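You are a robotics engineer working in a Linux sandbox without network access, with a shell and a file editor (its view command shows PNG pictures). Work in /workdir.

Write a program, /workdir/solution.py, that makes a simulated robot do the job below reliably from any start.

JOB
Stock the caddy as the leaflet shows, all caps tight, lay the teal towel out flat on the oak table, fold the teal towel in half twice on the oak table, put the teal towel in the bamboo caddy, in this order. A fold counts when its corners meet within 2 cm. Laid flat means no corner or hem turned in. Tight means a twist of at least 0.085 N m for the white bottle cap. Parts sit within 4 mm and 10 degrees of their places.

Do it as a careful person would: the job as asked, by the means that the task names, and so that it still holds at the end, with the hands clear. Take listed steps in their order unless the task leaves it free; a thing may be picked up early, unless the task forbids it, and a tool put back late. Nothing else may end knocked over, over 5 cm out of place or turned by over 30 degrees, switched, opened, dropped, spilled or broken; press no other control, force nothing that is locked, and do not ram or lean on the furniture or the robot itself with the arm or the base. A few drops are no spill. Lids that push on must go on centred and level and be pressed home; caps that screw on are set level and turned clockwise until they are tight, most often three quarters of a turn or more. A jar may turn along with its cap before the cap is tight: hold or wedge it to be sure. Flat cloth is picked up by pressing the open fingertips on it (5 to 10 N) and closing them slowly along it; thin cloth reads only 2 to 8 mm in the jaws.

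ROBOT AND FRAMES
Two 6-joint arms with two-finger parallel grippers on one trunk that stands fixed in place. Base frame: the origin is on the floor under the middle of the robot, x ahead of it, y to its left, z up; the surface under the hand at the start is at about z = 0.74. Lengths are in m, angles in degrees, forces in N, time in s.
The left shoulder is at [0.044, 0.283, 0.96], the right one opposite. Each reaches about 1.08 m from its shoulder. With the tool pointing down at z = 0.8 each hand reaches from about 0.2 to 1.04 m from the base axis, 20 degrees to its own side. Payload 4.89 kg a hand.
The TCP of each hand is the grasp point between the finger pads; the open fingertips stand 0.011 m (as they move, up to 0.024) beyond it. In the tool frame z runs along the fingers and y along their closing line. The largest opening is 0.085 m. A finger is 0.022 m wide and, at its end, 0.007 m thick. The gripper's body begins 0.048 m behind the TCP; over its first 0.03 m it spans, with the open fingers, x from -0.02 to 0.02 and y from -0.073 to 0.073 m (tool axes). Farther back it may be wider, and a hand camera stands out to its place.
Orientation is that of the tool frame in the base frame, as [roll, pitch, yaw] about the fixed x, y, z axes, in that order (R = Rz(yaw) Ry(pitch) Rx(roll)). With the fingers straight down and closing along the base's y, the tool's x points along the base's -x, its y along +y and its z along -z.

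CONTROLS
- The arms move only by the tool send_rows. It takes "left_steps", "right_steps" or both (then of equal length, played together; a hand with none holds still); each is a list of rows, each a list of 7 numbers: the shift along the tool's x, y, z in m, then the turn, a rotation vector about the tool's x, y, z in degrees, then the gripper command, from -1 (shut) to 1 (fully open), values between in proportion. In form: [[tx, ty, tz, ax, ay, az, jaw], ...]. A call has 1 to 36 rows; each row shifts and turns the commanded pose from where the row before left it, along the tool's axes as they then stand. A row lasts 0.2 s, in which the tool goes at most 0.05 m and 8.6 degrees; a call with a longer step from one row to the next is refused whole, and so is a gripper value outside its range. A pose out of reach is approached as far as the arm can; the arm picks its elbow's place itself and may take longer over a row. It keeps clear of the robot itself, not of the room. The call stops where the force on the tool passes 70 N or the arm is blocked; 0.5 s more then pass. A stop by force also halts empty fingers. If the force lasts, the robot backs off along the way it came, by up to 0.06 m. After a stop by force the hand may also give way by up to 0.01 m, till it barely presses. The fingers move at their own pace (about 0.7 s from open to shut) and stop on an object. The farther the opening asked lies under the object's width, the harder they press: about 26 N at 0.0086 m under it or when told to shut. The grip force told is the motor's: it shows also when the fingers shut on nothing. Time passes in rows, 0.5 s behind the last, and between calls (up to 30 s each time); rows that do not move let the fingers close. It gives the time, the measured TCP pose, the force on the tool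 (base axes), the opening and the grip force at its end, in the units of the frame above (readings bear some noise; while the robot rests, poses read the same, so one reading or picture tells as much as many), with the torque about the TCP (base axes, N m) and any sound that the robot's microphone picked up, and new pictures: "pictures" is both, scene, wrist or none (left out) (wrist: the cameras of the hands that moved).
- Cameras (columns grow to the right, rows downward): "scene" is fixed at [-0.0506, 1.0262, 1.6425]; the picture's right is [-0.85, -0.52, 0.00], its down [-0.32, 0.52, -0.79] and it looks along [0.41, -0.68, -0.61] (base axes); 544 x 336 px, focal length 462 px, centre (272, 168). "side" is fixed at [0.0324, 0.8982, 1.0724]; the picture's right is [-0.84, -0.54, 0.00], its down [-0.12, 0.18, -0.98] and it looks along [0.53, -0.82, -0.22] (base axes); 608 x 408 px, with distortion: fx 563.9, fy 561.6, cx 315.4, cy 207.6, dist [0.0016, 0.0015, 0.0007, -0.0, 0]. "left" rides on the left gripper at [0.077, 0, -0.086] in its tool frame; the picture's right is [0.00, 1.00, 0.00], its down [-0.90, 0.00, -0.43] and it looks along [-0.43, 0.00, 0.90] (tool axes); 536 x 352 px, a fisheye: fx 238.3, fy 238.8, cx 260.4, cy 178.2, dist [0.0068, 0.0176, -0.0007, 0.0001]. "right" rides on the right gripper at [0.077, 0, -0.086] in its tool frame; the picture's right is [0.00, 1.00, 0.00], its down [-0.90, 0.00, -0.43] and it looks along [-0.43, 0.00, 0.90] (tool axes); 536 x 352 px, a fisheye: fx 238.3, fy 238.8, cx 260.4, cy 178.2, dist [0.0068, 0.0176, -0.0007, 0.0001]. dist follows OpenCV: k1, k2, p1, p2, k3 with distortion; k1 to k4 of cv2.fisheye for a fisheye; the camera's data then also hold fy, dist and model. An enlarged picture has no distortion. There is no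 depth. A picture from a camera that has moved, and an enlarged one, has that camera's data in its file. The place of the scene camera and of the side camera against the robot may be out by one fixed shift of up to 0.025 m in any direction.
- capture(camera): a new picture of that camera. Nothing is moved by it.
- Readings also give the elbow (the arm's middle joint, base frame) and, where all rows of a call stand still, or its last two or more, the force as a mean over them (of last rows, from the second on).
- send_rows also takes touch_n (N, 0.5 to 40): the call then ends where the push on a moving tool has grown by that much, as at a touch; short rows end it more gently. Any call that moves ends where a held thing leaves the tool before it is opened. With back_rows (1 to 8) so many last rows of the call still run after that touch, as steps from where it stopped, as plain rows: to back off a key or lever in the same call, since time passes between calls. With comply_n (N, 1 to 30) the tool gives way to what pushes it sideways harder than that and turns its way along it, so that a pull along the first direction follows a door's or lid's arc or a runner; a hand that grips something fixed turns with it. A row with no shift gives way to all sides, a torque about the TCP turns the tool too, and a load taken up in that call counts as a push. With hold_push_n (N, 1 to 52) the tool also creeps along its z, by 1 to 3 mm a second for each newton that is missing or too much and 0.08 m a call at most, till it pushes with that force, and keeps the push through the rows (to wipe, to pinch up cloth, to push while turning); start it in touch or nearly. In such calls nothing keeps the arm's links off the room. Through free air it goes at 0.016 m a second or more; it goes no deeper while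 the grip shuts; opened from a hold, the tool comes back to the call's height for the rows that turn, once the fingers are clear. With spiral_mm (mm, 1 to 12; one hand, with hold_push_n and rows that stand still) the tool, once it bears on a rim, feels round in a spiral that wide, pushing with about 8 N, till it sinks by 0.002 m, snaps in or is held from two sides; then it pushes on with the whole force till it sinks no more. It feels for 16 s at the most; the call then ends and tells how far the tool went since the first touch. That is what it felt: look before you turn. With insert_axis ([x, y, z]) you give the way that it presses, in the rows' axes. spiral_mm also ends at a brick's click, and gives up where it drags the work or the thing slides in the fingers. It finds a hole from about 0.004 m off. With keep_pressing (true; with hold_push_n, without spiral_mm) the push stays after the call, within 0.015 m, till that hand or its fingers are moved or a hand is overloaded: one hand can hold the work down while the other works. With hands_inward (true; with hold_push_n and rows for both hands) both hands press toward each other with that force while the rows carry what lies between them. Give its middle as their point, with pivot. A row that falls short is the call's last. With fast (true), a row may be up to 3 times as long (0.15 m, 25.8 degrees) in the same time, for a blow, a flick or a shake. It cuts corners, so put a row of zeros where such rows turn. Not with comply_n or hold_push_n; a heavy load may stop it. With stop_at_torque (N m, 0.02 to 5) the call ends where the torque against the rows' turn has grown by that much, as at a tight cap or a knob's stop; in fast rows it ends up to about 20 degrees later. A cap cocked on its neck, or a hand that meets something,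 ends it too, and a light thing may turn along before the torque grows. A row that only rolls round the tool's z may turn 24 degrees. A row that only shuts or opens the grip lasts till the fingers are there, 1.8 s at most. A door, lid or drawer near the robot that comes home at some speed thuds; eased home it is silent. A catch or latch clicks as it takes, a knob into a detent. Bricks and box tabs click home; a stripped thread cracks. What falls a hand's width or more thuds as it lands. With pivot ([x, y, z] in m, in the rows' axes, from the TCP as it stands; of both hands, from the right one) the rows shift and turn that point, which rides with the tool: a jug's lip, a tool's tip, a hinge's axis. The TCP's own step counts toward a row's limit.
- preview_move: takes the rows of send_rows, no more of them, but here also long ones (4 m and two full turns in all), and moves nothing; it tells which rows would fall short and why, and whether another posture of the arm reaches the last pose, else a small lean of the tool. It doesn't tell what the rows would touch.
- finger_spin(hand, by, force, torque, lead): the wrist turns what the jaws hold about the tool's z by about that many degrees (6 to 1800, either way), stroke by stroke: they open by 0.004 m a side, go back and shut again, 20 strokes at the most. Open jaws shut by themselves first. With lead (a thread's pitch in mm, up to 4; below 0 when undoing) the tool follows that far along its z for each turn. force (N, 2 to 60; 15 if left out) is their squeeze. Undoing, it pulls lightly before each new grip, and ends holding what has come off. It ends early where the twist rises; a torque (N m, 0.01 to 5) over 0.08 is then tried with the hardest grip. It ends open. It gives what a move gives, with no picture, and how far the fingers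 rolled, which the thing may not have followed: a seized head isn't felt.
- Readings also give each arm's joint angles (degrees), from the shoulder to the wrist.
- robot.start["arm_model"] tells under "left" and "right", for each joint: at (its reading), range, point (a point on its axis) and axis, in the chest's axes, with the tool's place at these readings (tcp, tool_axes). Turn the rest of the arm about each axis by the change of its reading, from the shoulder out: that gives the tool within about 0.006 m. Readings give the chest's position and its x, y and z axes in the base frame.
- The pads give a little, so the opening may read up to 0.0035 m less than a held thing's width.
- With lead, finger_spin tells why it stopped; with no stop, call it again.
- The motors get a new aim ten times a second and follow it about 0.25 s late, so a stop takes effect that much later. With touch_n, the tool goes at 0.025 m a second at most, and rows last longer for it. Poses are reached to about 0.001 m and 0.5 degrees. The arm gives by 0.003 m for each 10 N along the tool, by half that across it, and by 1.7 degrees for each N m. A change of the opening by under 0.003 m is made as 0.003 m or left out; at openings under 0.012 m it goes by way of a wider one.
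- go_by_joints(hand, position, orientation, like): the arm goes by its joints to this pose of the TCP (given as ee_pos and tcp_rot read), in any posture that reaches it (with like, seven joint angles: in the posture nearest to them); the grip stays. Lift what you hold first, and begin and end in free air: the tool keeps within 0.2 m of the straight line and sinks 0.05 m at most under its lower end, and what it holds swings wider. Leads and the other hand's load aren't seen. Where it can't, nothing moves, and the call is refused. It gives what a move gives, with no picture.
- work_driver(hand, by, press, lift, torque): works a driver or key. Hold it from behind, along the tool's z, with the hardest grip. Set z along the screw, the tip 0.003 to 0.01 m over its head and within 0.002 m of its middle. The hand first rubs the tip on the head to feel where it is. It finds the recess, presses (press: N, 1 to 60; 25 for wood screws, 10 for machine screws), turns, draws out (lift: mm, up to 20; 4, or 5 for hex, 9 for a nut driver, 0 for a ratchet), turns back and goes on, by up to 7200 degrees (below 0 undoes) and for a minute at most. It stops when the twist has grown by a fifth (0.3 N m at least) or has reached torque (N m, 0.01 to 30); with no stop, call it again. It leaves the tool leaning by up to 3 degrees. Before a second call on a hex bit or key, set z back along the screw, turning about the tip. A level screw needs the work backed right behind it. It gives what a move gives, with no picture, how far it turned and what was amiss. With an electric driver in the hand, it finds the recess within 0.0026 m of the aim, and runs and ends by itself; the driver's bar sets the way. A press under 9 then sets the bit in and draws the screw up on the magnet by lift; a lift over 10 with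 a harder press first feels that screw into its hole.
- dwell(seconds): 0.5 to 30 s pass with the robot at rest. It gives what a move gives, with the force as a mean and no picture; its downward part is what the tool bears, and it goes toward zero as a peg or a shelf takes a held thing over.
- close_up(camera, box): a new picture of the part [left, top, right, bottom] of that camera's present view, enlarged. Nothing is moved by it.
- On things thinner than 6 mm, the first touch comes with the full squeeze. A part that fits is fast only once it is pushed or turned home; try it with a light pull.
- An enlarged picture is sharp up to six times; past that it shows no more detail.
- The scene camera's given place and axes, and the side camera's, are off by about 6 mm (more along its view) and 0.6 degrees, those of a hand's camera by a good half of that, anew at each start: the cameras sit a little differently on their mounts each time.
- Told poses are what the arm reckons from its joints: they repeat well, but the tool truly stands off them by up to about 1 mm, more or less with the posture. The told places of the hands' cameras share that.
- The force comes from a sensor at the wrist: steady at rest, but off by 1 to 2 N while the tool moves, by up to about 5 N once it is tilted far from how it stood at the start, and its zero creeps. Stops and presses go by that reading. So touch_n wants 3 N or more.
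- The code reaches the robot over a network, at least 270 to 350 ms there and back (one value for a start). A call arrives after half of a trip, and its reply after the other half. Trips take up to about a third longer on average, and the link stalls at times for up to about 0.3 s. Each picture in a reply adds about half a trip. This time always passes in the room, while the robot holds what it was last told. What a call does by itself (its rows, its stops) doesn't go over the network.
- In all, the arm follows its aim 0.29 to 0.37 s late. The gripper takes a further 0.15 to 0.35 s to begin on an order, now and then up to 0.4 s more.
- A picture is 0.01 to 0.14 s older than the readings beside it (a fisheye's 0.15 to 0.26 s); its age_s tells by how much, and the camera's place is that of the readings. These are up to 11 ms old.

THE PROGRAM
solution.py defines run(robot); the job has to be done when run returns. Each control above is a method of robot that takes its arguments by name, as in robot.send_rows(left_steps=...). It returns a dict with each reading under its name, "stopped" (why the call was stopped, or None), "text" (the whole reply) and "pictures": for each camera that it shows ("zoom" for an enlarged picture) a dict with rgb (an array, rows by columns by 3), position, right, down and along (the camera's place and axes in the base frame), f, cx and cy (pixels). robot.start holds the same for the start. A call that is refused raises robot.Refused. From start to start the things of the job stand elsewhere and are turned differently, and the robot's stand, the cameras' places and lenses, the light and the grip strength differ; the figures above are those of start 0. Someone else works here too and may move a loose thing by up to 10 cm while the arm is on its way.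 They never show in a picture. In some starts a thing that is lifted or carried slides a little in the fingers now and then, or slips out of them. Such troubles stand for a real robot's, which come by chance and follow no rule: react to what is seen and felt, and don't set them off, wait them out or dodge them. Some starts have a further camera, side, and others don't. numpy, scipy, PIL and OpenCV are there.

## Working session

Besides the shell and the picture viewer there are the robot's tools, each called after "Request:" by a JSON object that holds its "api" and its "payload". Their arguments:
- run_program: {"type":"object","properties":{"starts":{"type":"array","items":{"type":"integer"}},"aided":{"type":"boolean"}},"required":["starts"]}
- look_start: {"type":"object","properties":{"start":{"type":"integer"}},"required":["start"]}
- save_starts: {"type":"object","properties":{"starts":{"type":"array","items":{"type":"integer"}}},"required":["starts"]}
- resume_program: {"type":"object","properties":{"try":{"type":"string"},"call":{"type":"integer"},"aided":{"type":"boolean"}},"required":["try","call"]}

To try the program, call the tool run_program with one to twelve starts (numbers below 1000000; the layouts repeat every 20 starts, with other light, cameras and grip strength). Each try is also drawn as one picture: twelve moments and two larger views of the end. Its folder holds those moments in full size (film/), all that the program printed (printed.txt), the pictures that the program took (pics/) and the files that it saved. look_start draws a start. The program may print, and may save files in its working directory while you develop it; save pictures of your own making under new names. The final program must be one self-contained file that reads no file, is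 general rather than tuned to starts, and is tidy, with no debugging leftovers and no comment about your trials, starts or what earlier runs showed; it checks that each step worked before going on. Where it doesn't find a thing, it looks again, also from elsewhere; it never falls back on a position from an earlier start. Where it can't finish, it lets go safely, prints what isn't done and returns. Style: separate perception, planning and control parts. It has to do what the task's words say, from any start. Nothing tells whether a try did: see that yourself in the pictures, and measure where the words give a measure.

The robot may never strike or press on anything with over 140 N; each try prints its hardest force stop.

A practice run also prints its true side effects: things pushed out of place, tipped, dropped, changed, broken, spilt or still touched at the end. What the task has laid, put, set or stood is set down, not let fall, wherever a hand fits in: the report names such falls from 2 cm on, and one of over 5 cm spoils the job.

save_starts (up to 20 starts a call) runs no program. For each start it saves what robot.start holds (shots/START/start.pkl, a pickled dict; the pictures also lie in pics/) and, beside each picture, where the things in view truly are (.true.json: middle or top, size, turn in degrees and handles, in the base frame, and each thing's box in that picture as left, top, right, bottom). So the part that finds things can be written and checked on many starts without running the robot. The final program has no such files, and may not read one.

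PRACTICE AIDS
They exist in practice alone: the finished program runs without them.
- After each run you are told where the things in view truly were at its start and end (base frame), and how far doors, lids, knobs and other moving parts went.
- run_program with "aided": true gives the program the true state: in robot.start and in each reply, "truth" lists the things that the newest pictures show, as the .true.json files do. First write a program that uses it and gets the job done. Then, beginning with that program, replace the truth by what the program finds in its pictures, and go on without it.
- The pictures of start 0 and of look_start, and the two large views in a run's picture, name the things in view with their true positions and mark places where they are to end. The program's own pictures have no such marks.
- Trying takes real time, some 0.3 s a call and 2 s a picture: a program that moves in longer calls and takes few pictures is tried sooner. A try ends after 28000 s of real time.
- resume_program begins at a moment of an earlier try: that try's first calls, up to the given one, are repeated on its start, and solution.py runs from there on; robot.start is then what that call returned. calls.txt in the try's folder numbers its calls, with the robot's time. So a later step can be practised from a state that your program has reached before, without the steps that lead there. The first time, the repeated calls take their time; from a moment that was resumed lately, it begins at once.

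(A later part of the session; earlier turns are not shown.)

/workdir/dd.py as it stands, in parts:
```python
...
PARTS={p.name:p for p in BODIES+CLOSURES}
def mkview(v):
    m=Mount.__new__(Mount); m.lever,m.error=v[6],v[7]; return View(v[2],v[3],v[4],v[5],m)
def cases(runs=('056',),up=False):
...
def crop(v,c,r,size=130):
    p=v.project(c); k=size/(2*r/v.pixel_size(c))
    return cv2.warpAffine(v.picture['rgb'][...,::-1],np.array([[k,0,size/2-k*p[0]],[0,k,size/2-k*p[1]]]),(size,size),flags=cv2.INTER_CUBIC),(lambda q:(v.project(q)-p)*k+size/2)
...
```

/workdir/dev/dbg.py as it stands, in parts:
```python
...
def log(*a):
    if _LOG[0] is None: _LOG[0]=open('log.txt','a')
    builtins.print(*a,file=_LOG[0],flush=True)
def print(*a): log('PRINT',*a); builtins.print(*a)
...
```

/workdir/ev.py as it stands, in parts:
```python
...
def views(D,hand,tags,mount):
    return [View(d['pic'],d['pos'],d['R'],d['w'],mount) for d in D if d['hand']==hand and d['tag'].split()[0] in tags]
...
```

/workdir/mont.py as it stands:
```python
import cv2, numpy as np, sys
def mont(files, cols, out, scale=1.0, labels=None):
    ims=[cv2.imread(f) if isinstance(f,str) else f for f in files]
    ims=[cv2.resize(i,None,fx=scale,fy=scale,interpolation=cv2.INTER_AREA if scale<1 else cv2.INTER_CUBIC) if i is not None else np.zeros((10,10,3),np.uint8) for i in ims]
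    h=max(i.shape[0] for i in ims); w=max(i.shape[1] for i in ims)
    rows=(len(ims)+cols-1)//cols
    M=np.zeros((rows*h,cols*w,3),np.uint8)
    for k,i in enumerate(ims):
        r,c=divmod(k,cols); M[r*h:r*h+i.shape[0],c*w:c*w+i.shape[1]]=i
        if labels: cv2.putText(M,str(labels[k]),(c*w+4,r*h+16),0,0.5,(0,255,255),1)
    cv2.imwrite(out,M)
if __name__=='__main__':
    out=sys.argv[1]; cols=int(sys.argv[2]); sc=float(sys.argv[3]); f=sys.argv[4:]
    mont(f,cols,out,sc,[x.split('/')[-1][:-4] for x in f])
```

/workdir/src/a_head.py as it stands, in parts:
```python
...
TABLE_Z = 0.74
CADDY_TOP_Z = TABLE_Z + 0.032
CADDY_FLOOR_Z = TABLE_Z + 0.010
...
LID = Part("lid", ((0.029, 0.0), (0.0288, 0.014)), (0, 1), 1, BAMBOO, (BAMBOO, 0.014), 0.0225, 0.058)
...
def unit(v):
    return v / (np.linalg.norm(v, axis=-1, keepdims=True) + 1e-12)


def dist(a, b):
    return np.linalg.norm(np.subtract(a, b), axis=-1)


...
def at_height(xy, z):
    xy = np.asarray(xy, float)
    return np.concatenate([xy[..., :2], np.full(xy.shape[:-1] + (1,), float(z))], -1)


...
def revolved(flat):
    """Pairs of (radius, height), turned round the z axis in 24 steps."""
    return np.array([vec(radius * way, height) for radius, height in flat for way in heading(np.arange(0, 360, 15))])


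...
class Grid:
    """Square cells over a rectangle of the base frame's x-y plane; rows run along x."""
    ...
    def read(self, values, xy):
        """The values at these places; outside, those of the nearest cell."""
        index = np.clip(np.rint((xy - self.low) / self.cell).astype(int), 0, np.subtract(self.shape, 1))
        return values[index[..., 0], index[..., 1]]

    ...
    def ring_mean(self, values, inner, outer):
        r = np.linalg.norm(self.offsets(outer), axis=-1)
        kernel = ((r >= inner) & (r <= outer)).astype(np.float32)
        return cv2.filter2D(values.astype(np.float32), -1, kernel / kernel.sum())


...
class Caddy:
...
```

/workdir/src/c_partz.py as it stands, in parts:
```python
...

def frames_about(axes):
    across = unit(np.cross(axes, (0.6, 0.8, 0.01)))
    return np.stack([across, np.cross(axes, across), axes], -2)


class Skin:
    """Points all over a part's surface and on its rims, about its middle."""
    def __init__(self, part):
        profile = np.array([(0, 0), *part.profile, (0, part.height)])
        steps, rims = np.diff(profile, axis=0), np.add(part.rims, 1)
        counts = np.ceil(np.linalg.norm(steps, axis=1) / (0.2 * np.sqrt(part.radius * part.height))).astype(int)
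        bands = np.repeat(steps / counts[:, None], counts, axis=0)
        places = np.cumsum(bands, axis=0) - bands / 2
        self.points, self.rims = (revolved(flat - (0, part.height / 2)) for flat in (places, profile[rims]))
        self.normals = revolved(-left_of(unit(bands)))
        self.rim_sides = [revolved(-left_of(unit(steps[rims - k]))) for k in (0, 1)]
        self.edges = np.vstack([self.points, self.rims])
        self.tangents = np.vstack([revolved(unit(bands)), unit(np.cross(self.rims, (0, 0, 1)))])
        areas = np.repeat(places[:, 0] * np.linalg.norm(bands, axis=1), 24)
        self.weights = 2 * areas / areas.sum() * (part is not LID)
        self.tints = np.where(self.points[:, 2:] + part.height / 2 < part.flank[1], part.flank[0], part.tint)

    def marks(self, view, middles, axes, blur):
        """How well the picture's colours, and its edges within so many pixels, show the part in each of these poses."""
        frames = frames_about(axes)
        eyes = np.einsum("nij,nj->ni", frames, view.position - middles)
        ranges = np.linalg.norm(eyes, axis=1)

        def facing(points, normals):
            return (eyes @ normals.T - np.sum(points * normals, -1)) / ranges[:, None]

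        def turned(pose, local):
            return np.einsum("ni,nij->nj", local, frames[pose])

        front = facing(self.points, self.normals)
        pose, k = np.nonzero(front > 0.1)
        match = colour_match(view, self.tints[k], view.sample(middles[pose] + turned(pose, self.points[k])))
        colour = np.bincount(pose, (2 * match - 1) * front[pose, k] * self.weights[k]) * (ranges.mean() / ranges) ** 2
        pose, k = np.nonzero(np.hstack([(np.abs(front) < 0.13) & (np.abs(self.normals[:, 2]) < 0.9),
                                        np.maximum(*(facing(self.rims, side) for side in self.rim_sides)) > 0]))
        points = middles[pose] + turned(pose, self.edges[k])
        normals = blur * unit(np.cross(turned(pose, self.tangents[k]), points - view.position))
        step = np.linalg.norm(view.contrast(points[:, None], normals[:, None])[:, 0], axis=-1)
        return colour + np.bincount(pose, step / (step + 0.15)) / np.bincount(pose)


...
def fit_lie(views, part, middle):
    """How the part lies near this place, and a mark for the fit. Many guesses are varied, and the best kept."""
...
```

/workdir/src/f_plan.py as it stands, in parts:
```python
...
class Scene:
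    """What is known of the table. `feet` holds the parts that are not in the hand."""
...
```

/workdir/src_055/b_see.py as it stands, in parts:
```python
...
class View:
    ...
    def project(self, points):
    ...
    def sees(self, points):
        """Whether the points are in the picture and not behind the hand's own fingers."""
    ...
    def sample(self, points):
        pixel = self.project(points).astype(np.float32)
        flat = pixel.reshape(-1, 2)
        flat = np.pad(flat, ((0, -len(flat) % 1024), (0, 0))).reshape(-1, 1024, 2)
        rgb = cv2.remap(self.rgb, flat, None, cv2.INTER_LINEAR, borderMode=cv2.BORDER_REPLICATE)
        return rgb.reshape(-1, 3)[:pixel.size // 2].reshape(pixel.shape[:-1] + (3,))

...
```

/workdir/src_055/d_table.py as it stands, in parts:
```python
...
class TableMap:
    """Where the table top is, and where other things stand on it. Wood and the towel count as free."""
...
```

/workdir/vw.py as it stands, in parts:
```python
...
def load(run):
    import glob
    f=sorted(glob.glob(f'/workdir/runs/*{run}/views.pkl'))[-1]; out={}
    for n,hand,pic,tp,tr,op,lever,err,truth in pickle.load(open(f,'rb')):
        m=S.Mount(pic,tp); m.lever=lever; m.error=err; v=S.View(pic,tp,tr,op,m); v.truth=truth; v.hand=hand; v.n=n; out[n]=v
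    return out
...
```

```bash
cd /workdir && cat pv.py; grep -n "LIE\|look" runs/057_start21/log.txt | sed -n 30,75p | cut -c1-80 | tr '\n' ';'; cat dd.py; sed -n 140,236p src/a_head.py
```

```text
import pickle,sys,cv2,numpy as np
from mont import mont
# pv.py run_dir n1,n2 -> montage of the views taken at these calls
ims=[];lab=[]
for a in sys.argv[1:]:
    d,ns=a.split(':'); V=pickle.load(open(f'runs/{d}/views.pkl','rb'))
    for n in map(int,ns.split(',')):
        v=[v for v in V if v[0]==n][0]; ims.append(v[2]['rgb'][...,::-1].copy()); lab.append(f'{d} {n}')
mont(ims,2,'v/m.png',1.3,lab)
111:82 look left;113:85 look left;114:   LIE bottle 4 guess [3,-8,5] err [1,0,0] tilt 90/90 m 0.98 [0.55  0.333 0.;126:97 look left;128:100 look left;130:103 look left;132:106 look left;133:   LIE bottle 4 guess [6,-2,0] err [0,0,0] tilt 0/0 m 0.62 [ 0.539 -0.143  0;138:109 look left;141:111 look left;147:115 look left;154:120 look left;159:123 look left;164:126 look left;167:128 look left;173:132 look left;194:148 look left;197:150 look left;214:160 look left;216:162 look left;218:164 look left;220:166 look left;259:169 look left;261:172 look left;263:175 look left;265:178 look left;266:   LIE lid 4 guess [-22,2,20] err [0,0,-5] tilt 151/180 m 0.70 [0.653 0.053 ;278:190 look left;280:193 look left;282:196 look left;284:199 look left;285:   LIE lid 4 guess [-1,-3,0] err [0,1,-6] tilt 21/180 m 0.71 [ 0.561 -0.147 ;292:202 look left;294:204 look left;296:206 look left;298:208 look left;337:211 look left;339:214 look left;341:217 look left;343:   LIE lid 3 guess [-15,-158,0] err [1,-172,6] tilt 93/180 m 0.48 [ 0.561 -0;345:221 look left;347:224 look left;349:227 look left;351:230 look left;352:   LIE lid 4 guess [-49,261,68] err [-50,261,56] tilt 1/180 m 0.72 [ 0.561 -;364:242 look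 left;import pickle,glob,cv2,numpy as np,time,sys
exec(''.join(open(f).read() for f in sorted(glob.glob('src/*.py'))))
np.set_printoptions(precision=3,suppress=True,linewidth=170)
NAMES={'brush':'face brush','jar':'cotton pad jar','bottle':'micellar water bottle','cover':'brush cover','lid':'bamboo jar lid','cap':'white bottle cap'}
PARTS={p.name:p for p in BODIES+CLOSURES}
def mkview(v):
    m=Mount.__new__(Mount); m.lever,m.error=v[6],v[7]; return View(v[2],v[3],v[4],v[5],m)
def cases(runs=('056',),up=False):
    for d in sorted(x for r in runs for x in glob.glob(f'runs/{r}_*')):
        V=pickle.load(open(d+'/views.pkl','rb')); D=pickle.load(open(d+'/drops.pkl','rb'))
        for n0,c in D.items():
            vs=[v for v in V if n0<v[0]<=c['last']]
            if (len(vs)<7)!=up: continue
            t=[t for v in vs for t in v[8] if t['name']==NAMES[c['part']]]
            if not t: continue
            tm=TableMap.__new__(TableMap); tm.grid=Grid((0.05, -0.95), (1.15, 0.90), 0.005); tm.__dict__.update(c['table'])
            sc=Scene(Caddy(*c['caddy']),tm,c['towel'],{PARTS[k]:f for k,f in c['feet'].items()})
            yield dict(name=d[-2:]+c['part'],part=PARTS[c['part']],scene=sc,first=[mkview(v) for v in V if v[1]=='left'][:4],far=[mkview(v) for v in vs[:4]],near=[mkview(v) for v in vs[4:]],c=np.array(t[-1]['centre']),tilt=t[-1]['tilt'],truth=vs[-1][8])
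def crop(v,c,r,size=130):
    p=v.project(c); k=size/(2*r/v.pixel_size(c))
    return cv2.warpAffine(v.picture['rgb'][...,::-1],np.array([[k,0,size/2-k*p[0]],[0,k,size/2-k*p[1]]]),(size,size),flags=cv2.INTER_CUBIC),(lambda q:(v.project(q)-p)*k+size/2)
if __name__=='__main__':
    from mont import mont
    ims=[];lab=[]
    for c in cases():
        if c['part'].name in sys.argv[1].split(','):
            for k,v in enumerate(c['near']): ims.append(crop(v,c['c'],0.8*np.hypot(c['part'].height,2*c['part'].radius))[0]); lab.append(f"{c['name']} {c['tilt']}" if k==0 else '')
    mont(ims,12,'v/m.png',1,lab)


def pitch_of(axes):
    return np.degrees(np.arcsin(axes[2, 0]))


def revolved(flat):
    """Pairs of (radius, height), turned round the z axis in 24 steps."""
    return np.array([vec(radius * way, height) for radius, height in flat for way in heading(np.arange(0, 360, 15))])


def tip_length(opening):
    """How far the fingertips stand beyond the grasp point."""
    return 0.024 - 0.013 * (opening / 0.085) ** 2.5


class Grid:
    """Square cells over a rectangle of the base frame's x-y plane; rows run along x."""

    def __init__(self, low, high, cell):
        self.low, self.cell = vec(low), cell
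        axes = [np.arange(a, b + cell / 2, cell) for a, b in zip(low, high)]
        self.xy = np.stack(np.meshgrid(*axes, indexing="ij"), -1)
        self.shape = self.xy.shape[:2]

    @classmethod
    def around(cls, middle, half, cell):
        return cls(vec(middle[:2]) - half, vec(middle[:2]) + half, cell)

    def read(self, values, xy):
        """The values at these places; outside, those of the nearest cell."""
        index = np.clip(np.rint((xy - self.low) / self.cell).astype(int), 0, np.subtract(self.shape, 1))
        return values[index[..., 0], index[..., 1]]

    def offsets(self, radius):
        """The offsets of a square kernel's cells from its middle."""
        steps = np.arange(-int(radius / self.cell) - 1, int(radius / self.cell) + 2) * self.cell
        return np.stack(np.meshgrid(steps, steps, indexing="ij"), -1)

    def ring_mean(self, values, inner, outer):
        r = np.linalg.norm(self.offsets(outer), axis=-1)
        kernel = ((r >= inner) & (r <= outer)).astype(np.float32)
        return cv2.filter2D(values.astype(np.float32), -1, kernel / kernel.sum())


@dataclass
class Caddy:
    middle: np.ndarray
    yaw: float

    @property
    def axes(self):
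        return np.array([heading(self.yaw), heading(self.yaw + 90)])

    def place(self, local):
        return self.middle + np.asarray(local) @ self.axes

    def pocket(self, part):
        return self.place(POCKETS[part.name][0])

    def gap(self, xy):
        """The distance of these places from the caddy's outside, 0 within it."""
        local = np.abs((xy - self.middle) @ self.axes.T)
        return np.linalg.norm(np.maximum(local - CADDY_BODY[1], 0), axis=-1)

    def within_tray(self, xy):
        """The distance of these places from the tray's walls, 0 outside it."""
        return np.maximum(np.min(TRAY[1] - np.abs((xy - self.place(TRAY[0])) @ self.axes.T), axis=-1), 0)


@dataclass
class Lie:
    """How a fallen part lies: its middle, and the direction from its foot to its top."""
    middle: np.ndarray
    axis: np.ndarray

    @property
    def tilt(self):
        return np.degrees(np.arccos(np.clip(self.axis[..., 2], -1, 1)))


@dataclass
class Hold:
    """How a part sits in the hand: its foot in the tool's frame, and the tool's pitch that sets it upright."""
    part: Part
    foot: np.ndarray
    pitch: float

    @property
    def points(self):
        return self.foot + revolved(self.part.profile) @ downward(0, self.pitch)

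    def pose_for(self, foot, yaw):
        axes = downward(yaw, self.pitch)
        return foot - axes @ self.foot, axes
```

```bash
cd /workdir && cat src/c_parts.py; sed -n 1,110p src/b_see.py
```

```text
# ======================================================================================
# Perception: the parts
# ======================================================================================

def hidden_by(part, foot, eye, points, margin=0.0):
    """Whether the upright part, grown by the margin, stands between the eye and the points."""
    radii, heights = np.array(part.profile).T
    levels = np.linspace(0, part.height, 40)
    share = (foot[2] + levels - eye[2]) / (points[:, 2:] - eye[2])
    crossing = eye[:2] + share[..., None] * (points[:, None, :2] - eye[:2])
    return np.any((share < 0.998) & (dist(crossing, foot[:2]) < np.interp(levels, heights, radii) + margin), axis=1)


def part_edges(part, foot, eye):
    """Points on the visible rims and flanks of the upright part, and the directions across them."""
    toward, reach = bearing(eye[:2] - foot[:2]), dist(eye[:2], foot[:2])
    points, tangents, outward = [], [], []
    for radius, height in [part.profile[k] for k in part.rims]:
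        radial = heading(np.arange(0, 360, 7.5))
        points += list(at_height(radius * radial, height))
        tangents += list(at_height(left_of(radial), 0))
        outward += list(at_height(radial, 0))
    for (r0, z0), (r1, z1) in zip(part.profile, part.profile[1:]):
        for z in np.arange(z0 + 0.0015, z1 - 0.001, 0.002):
            flare = (r1 - r0) / (z1 - z0)
            radius = r0 + flare * (z - z0)
            cosine = (radius + flare * (eye[2] - foot[2] - z)) / reach
            if abs(cosine) < 1:
                for radial in heading(toward + np.degrees(np.arccos(cosine)) * np.array([-1, 1])):
                    points.append(vec(radius * radial, z))
                    tangents.append(vec(flare * radial, 1))
                    outward.append(vec(radial, 0))
    points = foot + np.array(points)
    normals = unit(np.cross(tangents, points - eye))
    normals *= np.sign(np.sum(normals * outward, -1, keepdims=True))
    visible = ~hidden_by(part, foot, eye, points, margin=-0.0004)
    return points[visible], normals[visible]


def seen_edges(view, part, foot, standing):
    points, normals = part_edges(part, foot, view.position)
    seen = view.sees(points)
    for other, other_foot in standing:
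        seen &= ~hidden_by(other, other_foot, view.position, points, margin=0.002)
    return points[seen], normals[seen]


def edge_support(view, points, normals, shifts):
    """For each shift of an outline, the sum of the edge strengths along it."""
    if not len(points):
        return np.zeros(len(shifts))
    step = np.linalg.norm(view.contrast(points[:, None] + shifts, normals[:, None]), axis=-1)
    return np.sum(step / (step.max(1, keepdims=True) + 0.12), axis=0)


def colour_match(view, tint, rgb):
    tolerance = 0.07 + 0.2 * np.linalg.norm(tint, axis=-1)
    return ramp(dist(view.tint(rgb), tint), 1.6 * tolerance, 0.8 * tolerance) * (rgb.max(-1) > 25)


def agreement(steps, floor):
    """How far the steps across an outline all point the same way, from 0 to 1."""
    return np.linalg.norm(np.mean(steps / (np.linalg.norm(steps, axis=-1, keepdims=True) + floor), axis=0))


def likeness(view, part, foot, standing=(), least=0.6):
    """How well the picture shows the part at this place, from 0 to 1; None where that place is hidden."""
    radius, height = part.profile[part.face]
    radial = at_height(heading(np.arange(0, 360, 10)), 0)
    rim, face = (foot + vec(0, 0, height) + share * radius * radial for share in (1.0, 0.6))
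    seen = view.sees(rim)
    for other, other_foot in standing:
        seen &= ~hidden_by(other, other_foot, view.position, rim)
    points, normals = seen_edges(view, part, foot, standing)
    if seen.mean() < least or len(points) < 20:
        return None
    pixel = normals * view.pixel_size(points)[:, None]
    steps = view.contrast(points[:, None] + np.arange(-3, 4)[:, None] * pixel[:, None], normals[:, None])
    strength = np.linalg.norm(steps, axis=-1)
    crest = strength[:, 2:5].max(1)
    edges = np.mean(ramp(crest, 0.03, 0.09) * ramp(crest / (strength.max(1) + 1e-6), 0.6, 0.95))
    closed = agreement(view.contrast(rim[seen, None], radial[seen, None])[:, 0], 0.04)
    beyond = 2 * (points + 0.0015 * normals) - view.position
    outer = ~hidden_by(part, foot, view.position, beyond)
    if part.tinted and outer.sum() > 10:
        inside, outside = (view.tint(view.sample((points + k * pixel)[outer])) for k in (-2, 2))
        closed = max(closed, agreement(inside - outside, 0.03))
    return np.sqrt(edges * colour_match(view, part.tint, view.sample(face[seen])).mean()) * closed


def fit_part(views, part, foot, window, standing=()):
    """The part's foot, within the window round a guess, that the pictures' edges support best."""
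    for half, cells in ((window, 8), (window / 4, 5), (window / 16, 4)):
        shifts = at_height(Grid.around((0, 0), half, half / cells).xy.reshape(-1, 2), 0)
        support = sum(edge_support(view, *seen_edges(view, part, foot, standing), shifts) for view in views)
        foot = foot + shifts[support.argmax()] * (support.max() > 0)
    return foot


def slide_in_jaws(view, part, foot):
    """How far the held part has slid down from this place; 0 unless that fits the picture clearly better."""
    slides, sideways = np.arange(-0.003, 0.015, 0.0005), np.linspace(-0.003, 0.003, 13)
    points, normals = seen_edges(view, part, foot, ())
    support = np.array([edge_support(view, points, normals, np.outer(sideways, view.tool_rot[:, 0]) - vec(0, 0, slide)).max()
                        for slide in slides])
    return slides[support.argmax()] if support.max() > 1.1 * support[slides < 0.0035].max() else 0.0


def face_response(view, part, grid, foot_z):
    """How much each cell looks like the middle of the part's top face, and whether the view can tell."""
    radius, height = part.profile[part.face]
    points = at_height(grid.xy, foot_z + height)
    rgb = view.sample(points)
    log = np.log(rgb + 20)
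    slopes = [ndimage.gaussian_filter(log, (0.8, 0.8, 0), order=order) for order in ((1, 0, 0), (0, 1, 0))]
    size = np.sqrt(sum((slope ** 2).sum(-1, keepdims=True) for slope in slopes)) + 0.04
    offsets = grid.offsets(radius + grid.cell)
    ring = np.maximum(0, 1 - np.abs(np.linalg.norm(offsets, axis=-1) - radius) / grid.cell)
    kernel = (unit(offsets) * ring[..., None] / ring.sum()).astype(np.float32)
    rim = np.linalg.norm(sum(cv2.filter2D(slopes[k] / size, -1, kernel[..., k]) for k in (0, 1)), axis=-1)
    colour = grid.ring_mean(colour_match(view, part.tint, rgb), 0, 0.75 * radius)
    return rim * colour, grid.ring_mean(view.sees(points), 0, radius) > 0.8


def search_part(views, part, grid, allowed, standing=(), foot_z=TABLE_Z):
    """Places where the part may stand, with their likeness, the best first."""
    responses, seen = map(np.array, zip(*(face_response(view, part, grid, foot_z) for view in views)))
    score = allowed * (responses * seen).sum(0) / (seen.sum(0) + 0.5)
    found = []
    for _ in range(6):
        xy = grid.xy.reshape(-1, 2)[score.argmax()]
        if score.max() > 0.05:
            score[dist(grid.xy, xy) < 0.015] = 0
            foot = fit_part(views, part, at_height(xy, foot_z), 0.004, standing)
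            marks = [m for m in (likeness(view, part, foot, standing) for view in views) if m is not None]
            found.append((sum(marks) / max(len(marks), min(len(views), 1.5)), foot))
    return sorted(found, key=lambda item: -item[0])
# ======================================================================================
# Perception: pictures
# ======================================================================================

OAK_TINT = np.array([-0.22, -0.33])   # log(G/R), log(B/G) of the table top in neutral light


def ramp(value, zero, one):
    return np.clip((value - zero) / (one - zero), 0.0, 1.0)


def picture_axes(picture):
    axes = np.array([picture["right"], picture["down"], picture["along"]], float).T
    return Rotation.from_matrix(axes).as_matrix()


class Mount:
    """Where a hand's camera sits: as told, and its error (shift, turn), both in the camera's axes."""

    def __init__(self, picture, tool_pos):
        self.lever = (np.asarray(picture["position"], float) - tool_pos) @ picture_axes(picture)
        self.error = np.zeros(6)


class View:
    """A hand camera's picture, placed by the tool's pose and the camera's mount."""

    def __init__(self, picture, tool_pos, tool_rot, opening, mount, cast=None):
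        self.picture, self.mount, self.told_axes = picture, mount, picture_axes(picture)
        self.tool_pos, self.tool_rot, self.opening = tool_pos, tool_rot, opening
        self.fisheye = picture.get("model") == "fisheye"
        rgb = picture["rgb"].astype(np.float32)
        self.rgb = cv2.GaussianBlur(rgb, (0, 0), 0.6 if self.fisheye else 1.2)
        self.cast = self._colour_cast() if cast is None else cast

    def _colour_cast(self):
        log = np.log(self.rgb[::4, ::4].reshape(-1, 3) + 4)
        tint = np.diff(log[log[:, 1] > 4.0], axis=1) - OAK_TINT
        cast = np.zeros(2)
        for window in (0.16, 0.10, 0.07):
            wood = tint[np.linalg.norm(tint - cast, axis=1) < window]
            if len(wood) > 200:
                cast = np.median(wood, axis=0)
        return cast

    @property
    def position(self):
        return self.tool_pos + self.told_axes @ (self.mount.lever + self.mount.error[:3])

    def project(self, points):
        axes = self.told_axes @ Rotation.from_rotvec(self.mount.error[3:]).as_matrix()
        x, y, z = np.moveaxis((points - self.position) @ axes, -1, 0)
        lens = self.picture
        if self.fisheye:
            r = np.hypot(x, y) + 1e-12
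            angle = np.arctan2(r, z)
            scale = angle * np.polyval([*lens["dist"][::-1], 1.0], angle ** 2) / r
        else:
            scale = 1 / np.maximum(z, 1e-6)
        return np.stack([lens["f"] * x * scale + lens["cx"] - 0.5,
                         lens.get("fy", lens["f"]) * y * scale + lens["cy"] - 0.5], -1)

    def pixel_size(self, points):
        """The length that the finest detail of the picture spans at these points."""
        return dist(points, self.position) / self.picture["f"] * (1.0 if self.fisheye else 2.0)

    def sees(self, points):
        """Whether the points are in the picture and not behind the hand's own fingers."""
        pixel = self.project(points)
        size = np.array(self.rgb.shape[1::-1])
        seen = np.all((pixel > 3) & (pixel < size - 4), axis=-1)
        if self.fisheye:
            seen &= dist(pixel, size / 2) < 0.47 * size[0]
        eye = (self.position - self.tool_pos) @ self.tool_rot
        ray = (points - self.position) @ self.tool_rot
        for side in (0.012, -0.012):
            share = (side - eye[0]) / np.minimum(ray[..., 0], -1e-9)
            outward = np.abs(eye[1] + share * ray[..., 1]) - self.opening / 2
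            back = tip_length(self.opening) + 0.003 - (eye[2] + share * ray[..., 2])
            finger = (outward > -0.003) & (back > 0) & (outward < 0.014 + 1.2 * back)
            seen &= ~((share < 1) & (finger | (back > 0.07)))
        return seen

    def sample(self, points):
        pixel = self.project(points).astype(np.float32)
        flat = pixel.reshape(-1, 2)
        flat = np.pad(flat, ((0, -len(flat) % 1024), (0, 0))).reshape(-1, 1024, 2)
        rgb = cv2.remap(self.rgb, flat, None, cv2.INTER_LINEAR, borderMode=cv2.BORDER_REPLICATE)
        return rgb.reshape(-1, 3)[:pixel.size // 2].reshape(pixel.shape[:-1] + (3,))

    def tint(self, rgb):
        return np.diff(np.log(rgb + 4), axis=-1) - self.cast

    def contrast(self, points, normals):
        """The colour steps against the normals at points (places, trials, 3), as shares of each place's brightness."""
        step = normals * self.pixel_size(points)[..., None]
        inner, outer = self.sample(points - step), self.sample(points + step)
        return (inner - outer) / (0.5 * (inner + outer).mean((1, 2), keepdims=True) + 20)


# ======================================================================================
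# Perception: the caddy, and the cameras' mounts
# ======================================================================================

def robust_fit(misfit, values, scale, pull):
    """Least squares that discounts errors beyond `scale`; `pull` draws each value toward zero."""
    for _ in range(4):
        error = misfit(values)
        slopes = np.stack([(misfit(values + step) - error) * 100 for step in np.eye(len(values)) / 100], -1)
        weighted = slopes.T / (1 + (error / scale) ** 2)
```

```bash
cd /workdir && cat > lv.py <<'E'
from dd import *
from mont import mont
ims=[];lab=[]
for s,ns,c in (('21',(160,162,164,166,169,172,175,178),(0.653,0.053,0.747)),('21',(190,193,196,199),(0.561,-0.147,0.747))):
    V=pickle.load(open(f'runs/057_start{s}/views.pkl','rb'))
    for v in V:
        if v[0] in ns: ims.append(crop(mkview(v),np.array(c),0.05,200)[0]); lab.append(str(v[0]))
mont(ims,6,'v/m.png',1,lab)
E
python3 lv.py
```

```text
(no output)
```

View /workdir/v/m.png

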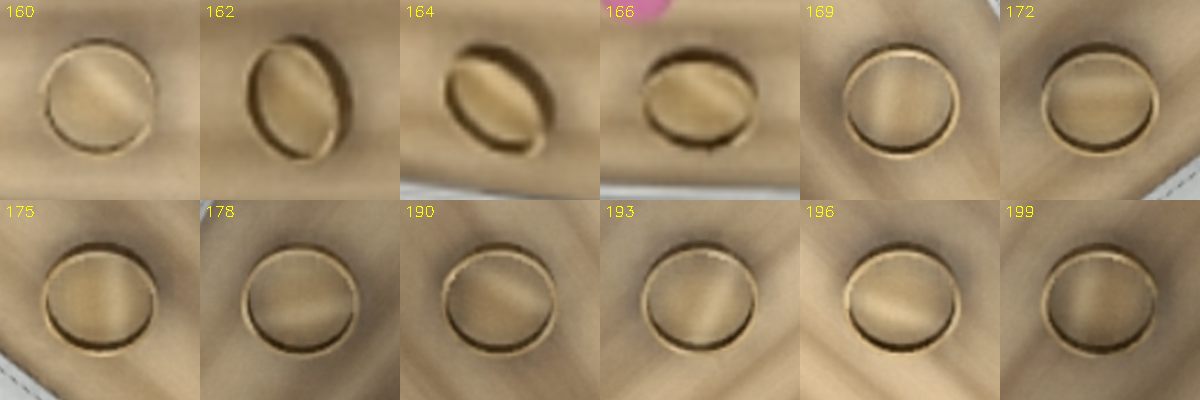

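```bash
cd /workdir && cat fe.py; cat > d2.py <<'E'
from dd import *
import re
def cases57(runs=('057',),parts=None):
    """far/near views of each retrieve in the logs"""
    for d in sorted(x for r in runs for x in glob.glob(f'runs/{r}_*')):
        V=pickle.load(open(d+'/views.pkl','rb')); D=pickle.load(open(d+'/drops.pkl','rb')); byn={v[0]:v for v in V}
        L=open(d+'/log.txt').read().split('\n'); looks=[]; k=-1; keys=sorted(D); far=None; seen=set()
        for l in L:
            if l.startswith('== retrieve'): k+=1; looks=[]; far=None
            m=re.match(r'(\d+) look',l)
            if m: looks.append(byn[int(m[1])])
            m=re.match(r'\s+LIE (\w+) (\d) guess (\S+) .* tilt \d+/(\d+) m \S+ \[(.*)\]',l)
            if m and (parts is None or m[1] in parts):
                c=D[keys[k]]; cen=np.array(m[5].split(),float); g=np.array(eval(m[3]))/1000
                first=far is None
                if far is None: far=looks[:4]
                key=(m[1],tuple(cen),tuple(np.round(g,2)))
                if key in seen: continue
                seen.add(key)
                tm=TableMap.__new__(TableMap); tm.grid=Grid((0.05, -0.95), (1.15, 0.90), 0.005); tm.__dict__.update(c['table'])
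                sc=Scene(Caddy(*c['caddy']),tm,c['towel'],[mkview(v) for v in V if v[1]=='left'][:4],{PARTS[k]:f for k,f in c['feet'].items()})
                yield dict(name=d[-2:]+m[1],part=PARTS[m[1]],scene=sc,first=sc.first_views,far=[mkview(v) for v in far] if first else None,near=[mkview(v) for v in looks[-int(m[2]):]],c=cen,guess=cen+g,tilt=int(m[4]),lost=c['lost'])
def cases56(parts=None):
    for up in (False,True):
        for c in cases(up=up):
            sc=c['scene']; sc.feet=sc.first_views; sc.first_views=c['first']
            if parts is None or c['part'].name in parts: yield dict(c,guess=c['c']+(0.006,-0.006,0.003),lost=c['c'])
E
python3 -c "
from d2 import *
for c in list(cases57(parts=['lid']))+list(cases56(['lid'])): print(c['name'],c['c'],c['tilt'],c['guess']-c['c'],c['far'] is not None,len(c['near']))"
```

```text
from dd import *
from mont import mont
ims=[];lab=[]
G=Grid((0.16, -0.30), (0.90, 0.68), 0.004)
for c in cases(*sys.argv[2:3] and [sys.argv[2].split(',')]):
    if len(sys.argv)>1 and c['part'].name not in sys.argv[1]: continue
    t=time.time(); p=c['part']; sc=c['scene']
    others=[(q,vec(tt['centre'][:2],tt['centre'][2]-q.height/2)) for tt in c['truth'] for q in PARTS.values() if tt['name']==NAMES[q.name] and q is not p]
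    allowed=sc.table.grid.read(np.minimum(sc.table.thing_gap,sc.table.edge_gap),G.xy)>0.004
    for q,f in others:
        if q is not JAR or p is not LID: allowed&=dist(G.xy,f[:2])>q.radius+0.002
    r=colour_centre(c['far'],c['first'],p,G,allowed) if p is not LID else disc_centre(c['far'],p,G,allowed&(sc.table.grid.read(sc.table.thing_gap,G.xy)>0.02),others); t1=time.time()
    if r is None: print(c['name'],'none'); continue
    ok=dist(r,c['c'])<0.05
    if len(sys.argv)>3: print(c['name'],'rough',((r-c['c'])*1000).round()); continue
    lie,m=fit_lie(c['near'],p,r if ok else c['c'])
    print(c['name'],'rough',((r-c['c'])*1000).round(),c['tilt'],'%.0f'%lie.tilt,((lie.middle-c['c'])*1000).round(1),'m %.2f'%m,'h %.2f %.2f'%tuple(hollowness(c['near'],p,lie.middle,s*lie.axis) for s in(1,-1)) if p in CLOSURES else '','%.1f+%.1fs'%(t1-t,time.time()-t1),flush=True)
21lid [0.653 0.053 0.747] 180 [-0.022  0.002  0.02 ] True 4
21lid [ 0.561 -0.147  0.747] 180 [-0.001 -0.003  0.   ] False 4
21lid [ 0.561 -0.147  0.747] 180 [-0.015 -0.158  0.   ] True 3
21lid [ 0.561 -0.147  0.747] 180 [-0.049  0.261  0.068] False 4
21lid [ 0.561 -0.147  0.747] 180 [0.069 0.282 0.   ] False 4
21lid [ 0.561 -0.147  0.747] 180 [-0.068  0.258  0.05 ] True 4
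21lid [ 0.561 -0.147  0.747] 180 [-0.115  0.148  0.032] True 4
21lid [ 0.561 -0.147  0.747] 180 [-0.148  0.186  0.   ] True 4
22lid [0.577 0.394 0.747] 180 [-0.02  -0.063  0.   ] True 4
22lid [0.577 0.394 0.747] 180 [ 0.006 -0.218  0.068] False 4
22lid [0.577 0.394 0.747] 180 [ 0.118 -0.079  0.   ] False 4
22lid [0.577 0.394 0.747] 180 [-0.018 -0.2    0.05 ] True 4
22lid [0.577 0.394 0.747] 180 [-0.162 -0.157  0.01 ] True 4
22lid [0.577 0.394 0.747] 180 [-0.03  -0.057  0.   ] True 4
27lid [0.442 0.059 0.779] 90 [-0.011  0.001  0.04 ] True 4
27lid [ 0.441 -0.143  0.769] 90 [-0.011  0.003  0.   ] False 4
27lid [ 0.44  -0.144  0.747] 0 [ 0.    -0.001  0.   ] False 4
29lid [0.51  0.475 0.747] 180 [-0.113 -0.066  0.   ] True 4
29lid [0.51  0.475 0.747] 180 [ 0.023 -0.199  0.068] False 4
29lid [0.51  0.475 0.747] 180 [ 0.14 -0.19  0.  ] False 4
29lid [0.51  0.475 0.747] 180 [ 0.09  -0.182  0.02 ] True 4
29lid [0.51  0.475 0.747] 180 [-0.023 -0.051  0.05 ] True 4
29lid [0.51  0.475 0.747] 180 [-0.144 -0.134  0.   ] True 4
20lid [0.554 0.241 0.779] 0 [ 0.006 -0.006  0.003] True 3
22lid [0.589 0.182 0.819] 20 [ 0.006 -0.006  0.003] True 3
24lid [0.58  0.213 0.769] 90 [ 0.006 -0.006  0.003] True 3
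27lid [0.409 0.153 0.757] 180 [ 0.006 -0.006  0.003] True 3
29lid [0.532 0.266 0.82 ] 19 [ 0.006 -0.006  0.003] True 3
33lid [0.632 0.319 0.765] 45 [ 0.006 -0.006  0.003] True 3
37lid [0.465 0.175 0.779] 0 [ 0.006 -0.006  0.003] True 3
22lid [0.602 0.391 0.747] 0 [ 0.006 -0.006  0.003] True 0
```

```bash
cd /workdir && export OMP_NUM_THREADS=1 OPENBLAS_NUM_THREADS=1; cat > l1.py <<'E'
from d2 import *
from mont import mont
G=Grid((0.16, -0.30), (0.90, 0.68), 0.003)
def ridge(view,points):
    """thin dark lines"""
    g=np.log(view.rgb.mean(-1)+10)
    d=cv2.morphologyEx(g,cv2.MORPH_BLACKHAT,np.ones((9,9)))
    return d
ims=[];lab=[]
for c in list(cases57(parts=['lid']))+list(cases56(['lid'])):
    if c['far'] is None or any(l==c['name']+str(c['c']) for l in lab): continue
    v,b=c['far'][0],c['first'][0]
    row=[]
    for v,b in zip(c['far'],c['first']):
        g=np.log((b.rgb.mean(-1)+10)/(v.rgb.mean(-1)+10)); g-=np.median(g)
        p=v.project(c['c']); M=np.array([[1.5,0,50-1.5*p[0]],[0,1.5,50-1.5*p[1]]])
        row.append(cv2.warpAffine(np.dstack([np.clip(128+250*g,0,255)]*3).astype(np.uint8),M,(100,100)))
    ims.append(np.hstack(row)); lab.append(c['name']+str(c['c']))
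mont(ims,3,'v/m.png',1,[l[:5] for l in lab])
E
python3 l1.py
```

```text
(no output)
```

View /workdir/v/m.png

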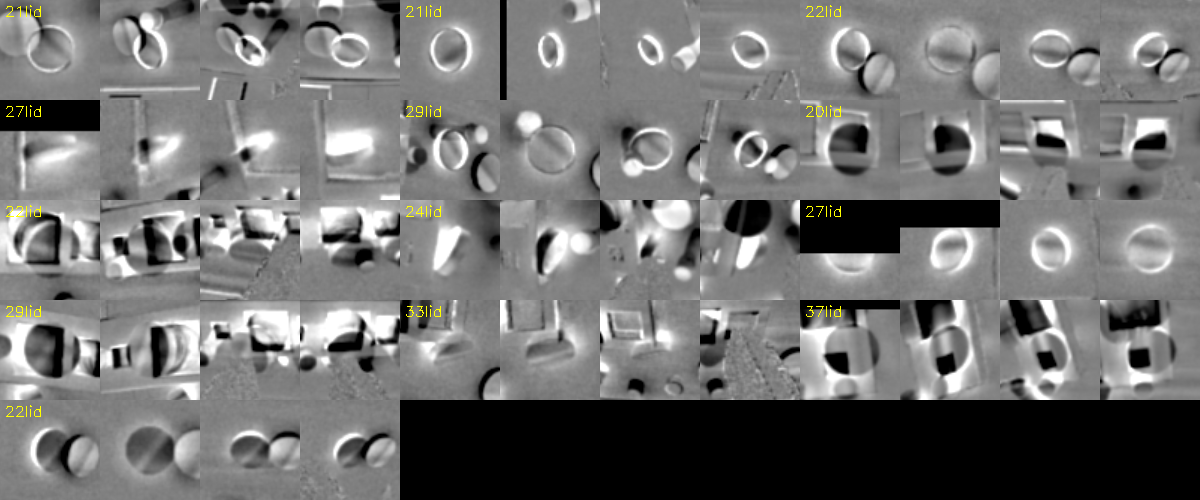

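```bash
cd /workdir && export OMP_NUM_THREADS=1 OPENBLAS_NUM_THREADS=1; python3 - <<'E'
import re
p='src/c_partz.py'; s=open(p).read()
s=s.replace('''def frames_about(axes):''','''def ring_centre(views, part, grid, allowed):
    """The middle of the darkest ring such as the wall of an upturned closure makes, or None."""
    points = np.array([at_height(grid.xy, z + part.height / 2) for z in (TABLE_Z, CADDY_FLOOR_Z, CADDY_TOP_Z)])
    bands = part.radius + np.array([(-0.004, 0.001), (-0.014, -0.007), (0.004, 0.009)])

    def darkness(view, level):
        ring, *beside = (grid.ring_mean(np.log(view.sample(level).mean(-1) + 10), *band) for band in bands)
        return np.clip(np.minimum(*beside) - ring, -0.1, 0.2) * view.sees(level)

    scores = allowed * np.array([sum(darkness(view, level) for view in views) for level in points])
    print('ring %.2f' % scores.max(), end=' ')
    return points.reshape(-1, 3)[scores.argmax()] if scores.max() > 0.2 else None


def frames_about(axes):''')
s=s.replace('''        self.edges = np.vstack([self.points, self.rims])
        self.tangents = np.vstack([revolved(unit(bands)), unit(np.cross(self.rims, (0, 0, 1)))])
''','''        inner = [(part.radius - 0.0025, depth - part.height / 2) for depth in (0, part.height - 0.0025)]
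        self.hollow = revolved(inner)[:None if part is LID else 0]
        self.edges = np.vstack([self.points, self.rims, self.hollow])
        self.tangents = np.vstack([revolved(unit(bands)), unit(np.cross(self.edges[len(self.points):], (0, 0, 1)))])
''')
s=s.replace('''        self.weights = 2 * areas / areas.sum() * (part is not LID)
''','''        self.weights, self.gain = 2 * areas / areas.sum(), 0 if part is LID else 1   # the table has the lid's colour
''')
s=s.replace('''(2 * match - 1) * front''','''(self.gain * match + match - 1) * front''')
s=s.replace('''                                        np.maximum(*(facing(self.rims, side) for side in self.rim_sides)) > 0]))''','''                                        np.maximum(*(facing(self.rims, side) for side in self.rim_sides)) > 0,
                                        (facing(self.hollow, -unit(self.hollow * (1, 1, 0))) > 0) & (eyes[:, 2:] < 0)]))''')
open(p,'w').write(s)
E
cat > l2.py <<'E'
from d2 import *
G=Grid((0.16, -0.30), (0.90, 0.68), 0.002)
for c in list(cases57(parts=['lid']))+list(cases56(['lid'])):
    p=LID; t=time.time(); right=dist(c['guess'],c['c'])<0.05
    print(c['name'],c['tilt'],'RIGHT' if right else 'wrong',end=' ')
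    if c['far'] is not None and len(sys.argv)>1:
        r=ring_centre(c['far'],p,G,dist(G.xy,c['lost'][:2])<0.17); print(None if r is None else ((r-c['c'])*1000).round(),end=' ')
    if len(c['near'])>1:
        lie,m=fit_lie(c['near'],p,c['guess']); print('| tilt %.0f'%lie.tilt,((lie.middle-c['c'])*1000).round(),'m %.2f'%m,'%.1fs'%(time.time()-t),end='')
    print(flush=True)
E
python3 l2.py 1
```

```text
21lid 180 RIGHT ring 0.50 [-3. -1.  0.] | tilt 178 [-0. -0. -2.] m 0.68 3.7s
21lid 180 RIGHT | tilt 150 [-1.  0. -3.] m 0.68 2.6s
21lid 180 wrong ring 0.80 [-3. -1.  0.] | tilt 92 [ -44. -165.   -4.] m 0.40 2.5s
21lid 180 wrong | tilt 87 [-11. 271.  82.] m 0.37 2.5s
21lid 180 wrong | tilt 89 [ 60. 290. -48.] m 0.30 2.4s
21lid 180 wrong ring 0.31 [-115.  183.   10.] | tilt 68 [-73. 259.  21.] m 0.53 3.6s
21lid 180 wrong ring 0.28 [-115.  183.   10.] | tilt 110 [-120.  165.   23.] m 0.46 3.7s
21lid 180 wrong ring 0.29 [-115.  183.   10.] | tilt 90 [-118.  163.   15.] m 0.45 3.5s
22lid 180 wrong ring 0.45 [-5. -8. 10.] | tilt 87 [-16. -51.  -6.] m 0.32 3.9s
22lid 180 wrong | tilt 99 [  25. -245.   50.] m 0.34 2.2s
22lid 180 wrong | tilt 90 [114. -83. -44.] m 0.30 2.2s
22lid 180 wrong ring 0.31 [   9. -228.   10.] | tilt 80 [  -6. -210.   32.] m 0.43 3.7s
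22lid 180 wrong ring 0.33 [   9. -228.   10.] | tilt 59 [-139. -131.   30.] m 0.44 3.6s
22lid 180 wrong ring 0.32 [  11. -226.   10.] | tilt 90 [-22. -49.  -0.] m 0.32 3.9s
27lid 90 RIGHT ring 0.31 [ 26.   5. -32.] | tilt 90 [-5. -6. 11.] m 0.42 3.3s
27lid 90 RIGHT | tilt 90 [0. 1. 0.] m 0.49 2.4s
27lid 0 RIGHT | tilt 0 [-0. -0. -0.] m 0.70 2.4s
29lid 180 wrong ring 0.62 [ 0. -1.  0.] | tilt 90 [-95. -90.  -7.] m 0.41 2.8s
29lid 180 wrong | tilt 92 [  52. -194.   43.] m 0.34 1.9s
29lid 180 wrong | tilt 89 [ 132. -194.  -49.] m 0.29 2.1s
29lid 180 wrong ring 0.32 [ -42. -119.    0.] | tilt 81 [  60. -199.   22.] m 0.44 2.5s
29lid 180 wrong ring 0.30 [ -56. -261.   32.] | tilt 59 [-44. -76.  42.] m 0.41 2.5s
29lid 180 wrong ring 0.35 [ -56. -261.   32.] | tilt 63 [-129. -114.   11.] m 0.41 2.5s
20lid 0 RIGHT ring 0.45 [-12.   1.   0.] | tilt 2 [-0.  0. -2.] m 0.68 2.4s
22lid 20 RIGHT ring 0.26 [-43. -74. -40.] | tilt 4 [-1.  1.  2.] m 0.54 2.3s
24lid 90 RIGHT ring 0.33 [-10. -37.  10.] | tilt 90 [0. 1. 1.] m 0.57 1.9s
27lid 180 RIGHT ring 0.52 [-1. -1.  0.] | tilt 28 [-1.  0. -3.] m 0.64 2.8s
29lid 19 RIGHT ring 0.33 [  0.   4. -41.] | tilt 15 [-1.  1.  0.] m 0.57 3.0s
33lid 45 RIGHT ring 0.50 [-82. -43.  14.] | tilt 90 [-27. -15.  -5.] m 0.42 2.7s
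37lid 0 RIGHT ring 0.27 [-51. -27. -22.] | tilt 2 [ 0.  0. -0.] m 0.72 3.0s
22lid 0 RIGHT ring 0.24 [ -84. -137.    0.] 
```

```bash
cd /workdir && export OMP_NUM_THREADS=1 OPENBLAS_NUM_THREADS=1; cat > l3.py <<'E'
from d2 import *
from mont import mont
ims=[];lab=[]
for c in list(cases57(parts=['lid']))+list(cases56(['lid'])):
    if dist(c['guess'],c['c'])>0.05 or c['tilt']!=180: continue
    for v in c['near'][:2]:
        im,px=crop(v,c['c'],0.04,390); im=np.ascontiguousarray(im)
        for (r,z),col in zip([(0.029,0.007),(0.029,-0.007),(0.0265,0.007),(0.0265,-0.0045)],[(0,0,255),(255,0,0),(0,255,0),(255,0,255)]):
            for q in px(c['c']+revolved([(r,z)])): cv2.circle(im,tuple(np.round(q).astype(int)),1,col,-1)
        ims.append(im); lab.append(c['name'])
    sk=Skin(LID); print(c['name'],[np.mean([sk.marks(v,c['c'][None]+[0,0,dz],np.array([[0,0,s]],float),1.15) for v in c['near']]).round(2) for s in (-1,1) for dz in(-0.002,0,0.002)])
mont(ims,3,'v/m.png',1,lab)
E
python3 l3.py
```

```text
21lid [np.float64(0.64), np.float64(0.62), np.float64(0.62), np.float64(0.61), np.float64(0.56), np.float64(0.56)]
21lid [np.float64(0.62), np.float64(0.6), np.float64(0.58), np.float64(0.59), np.float64(0.55), np.float64(0.52)]
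27lid [np.float64(0.55), np.float64(0.53), np.float64(0.51), np.float64(0.49), np.float64(0.46), np.float64(0.43)]
```

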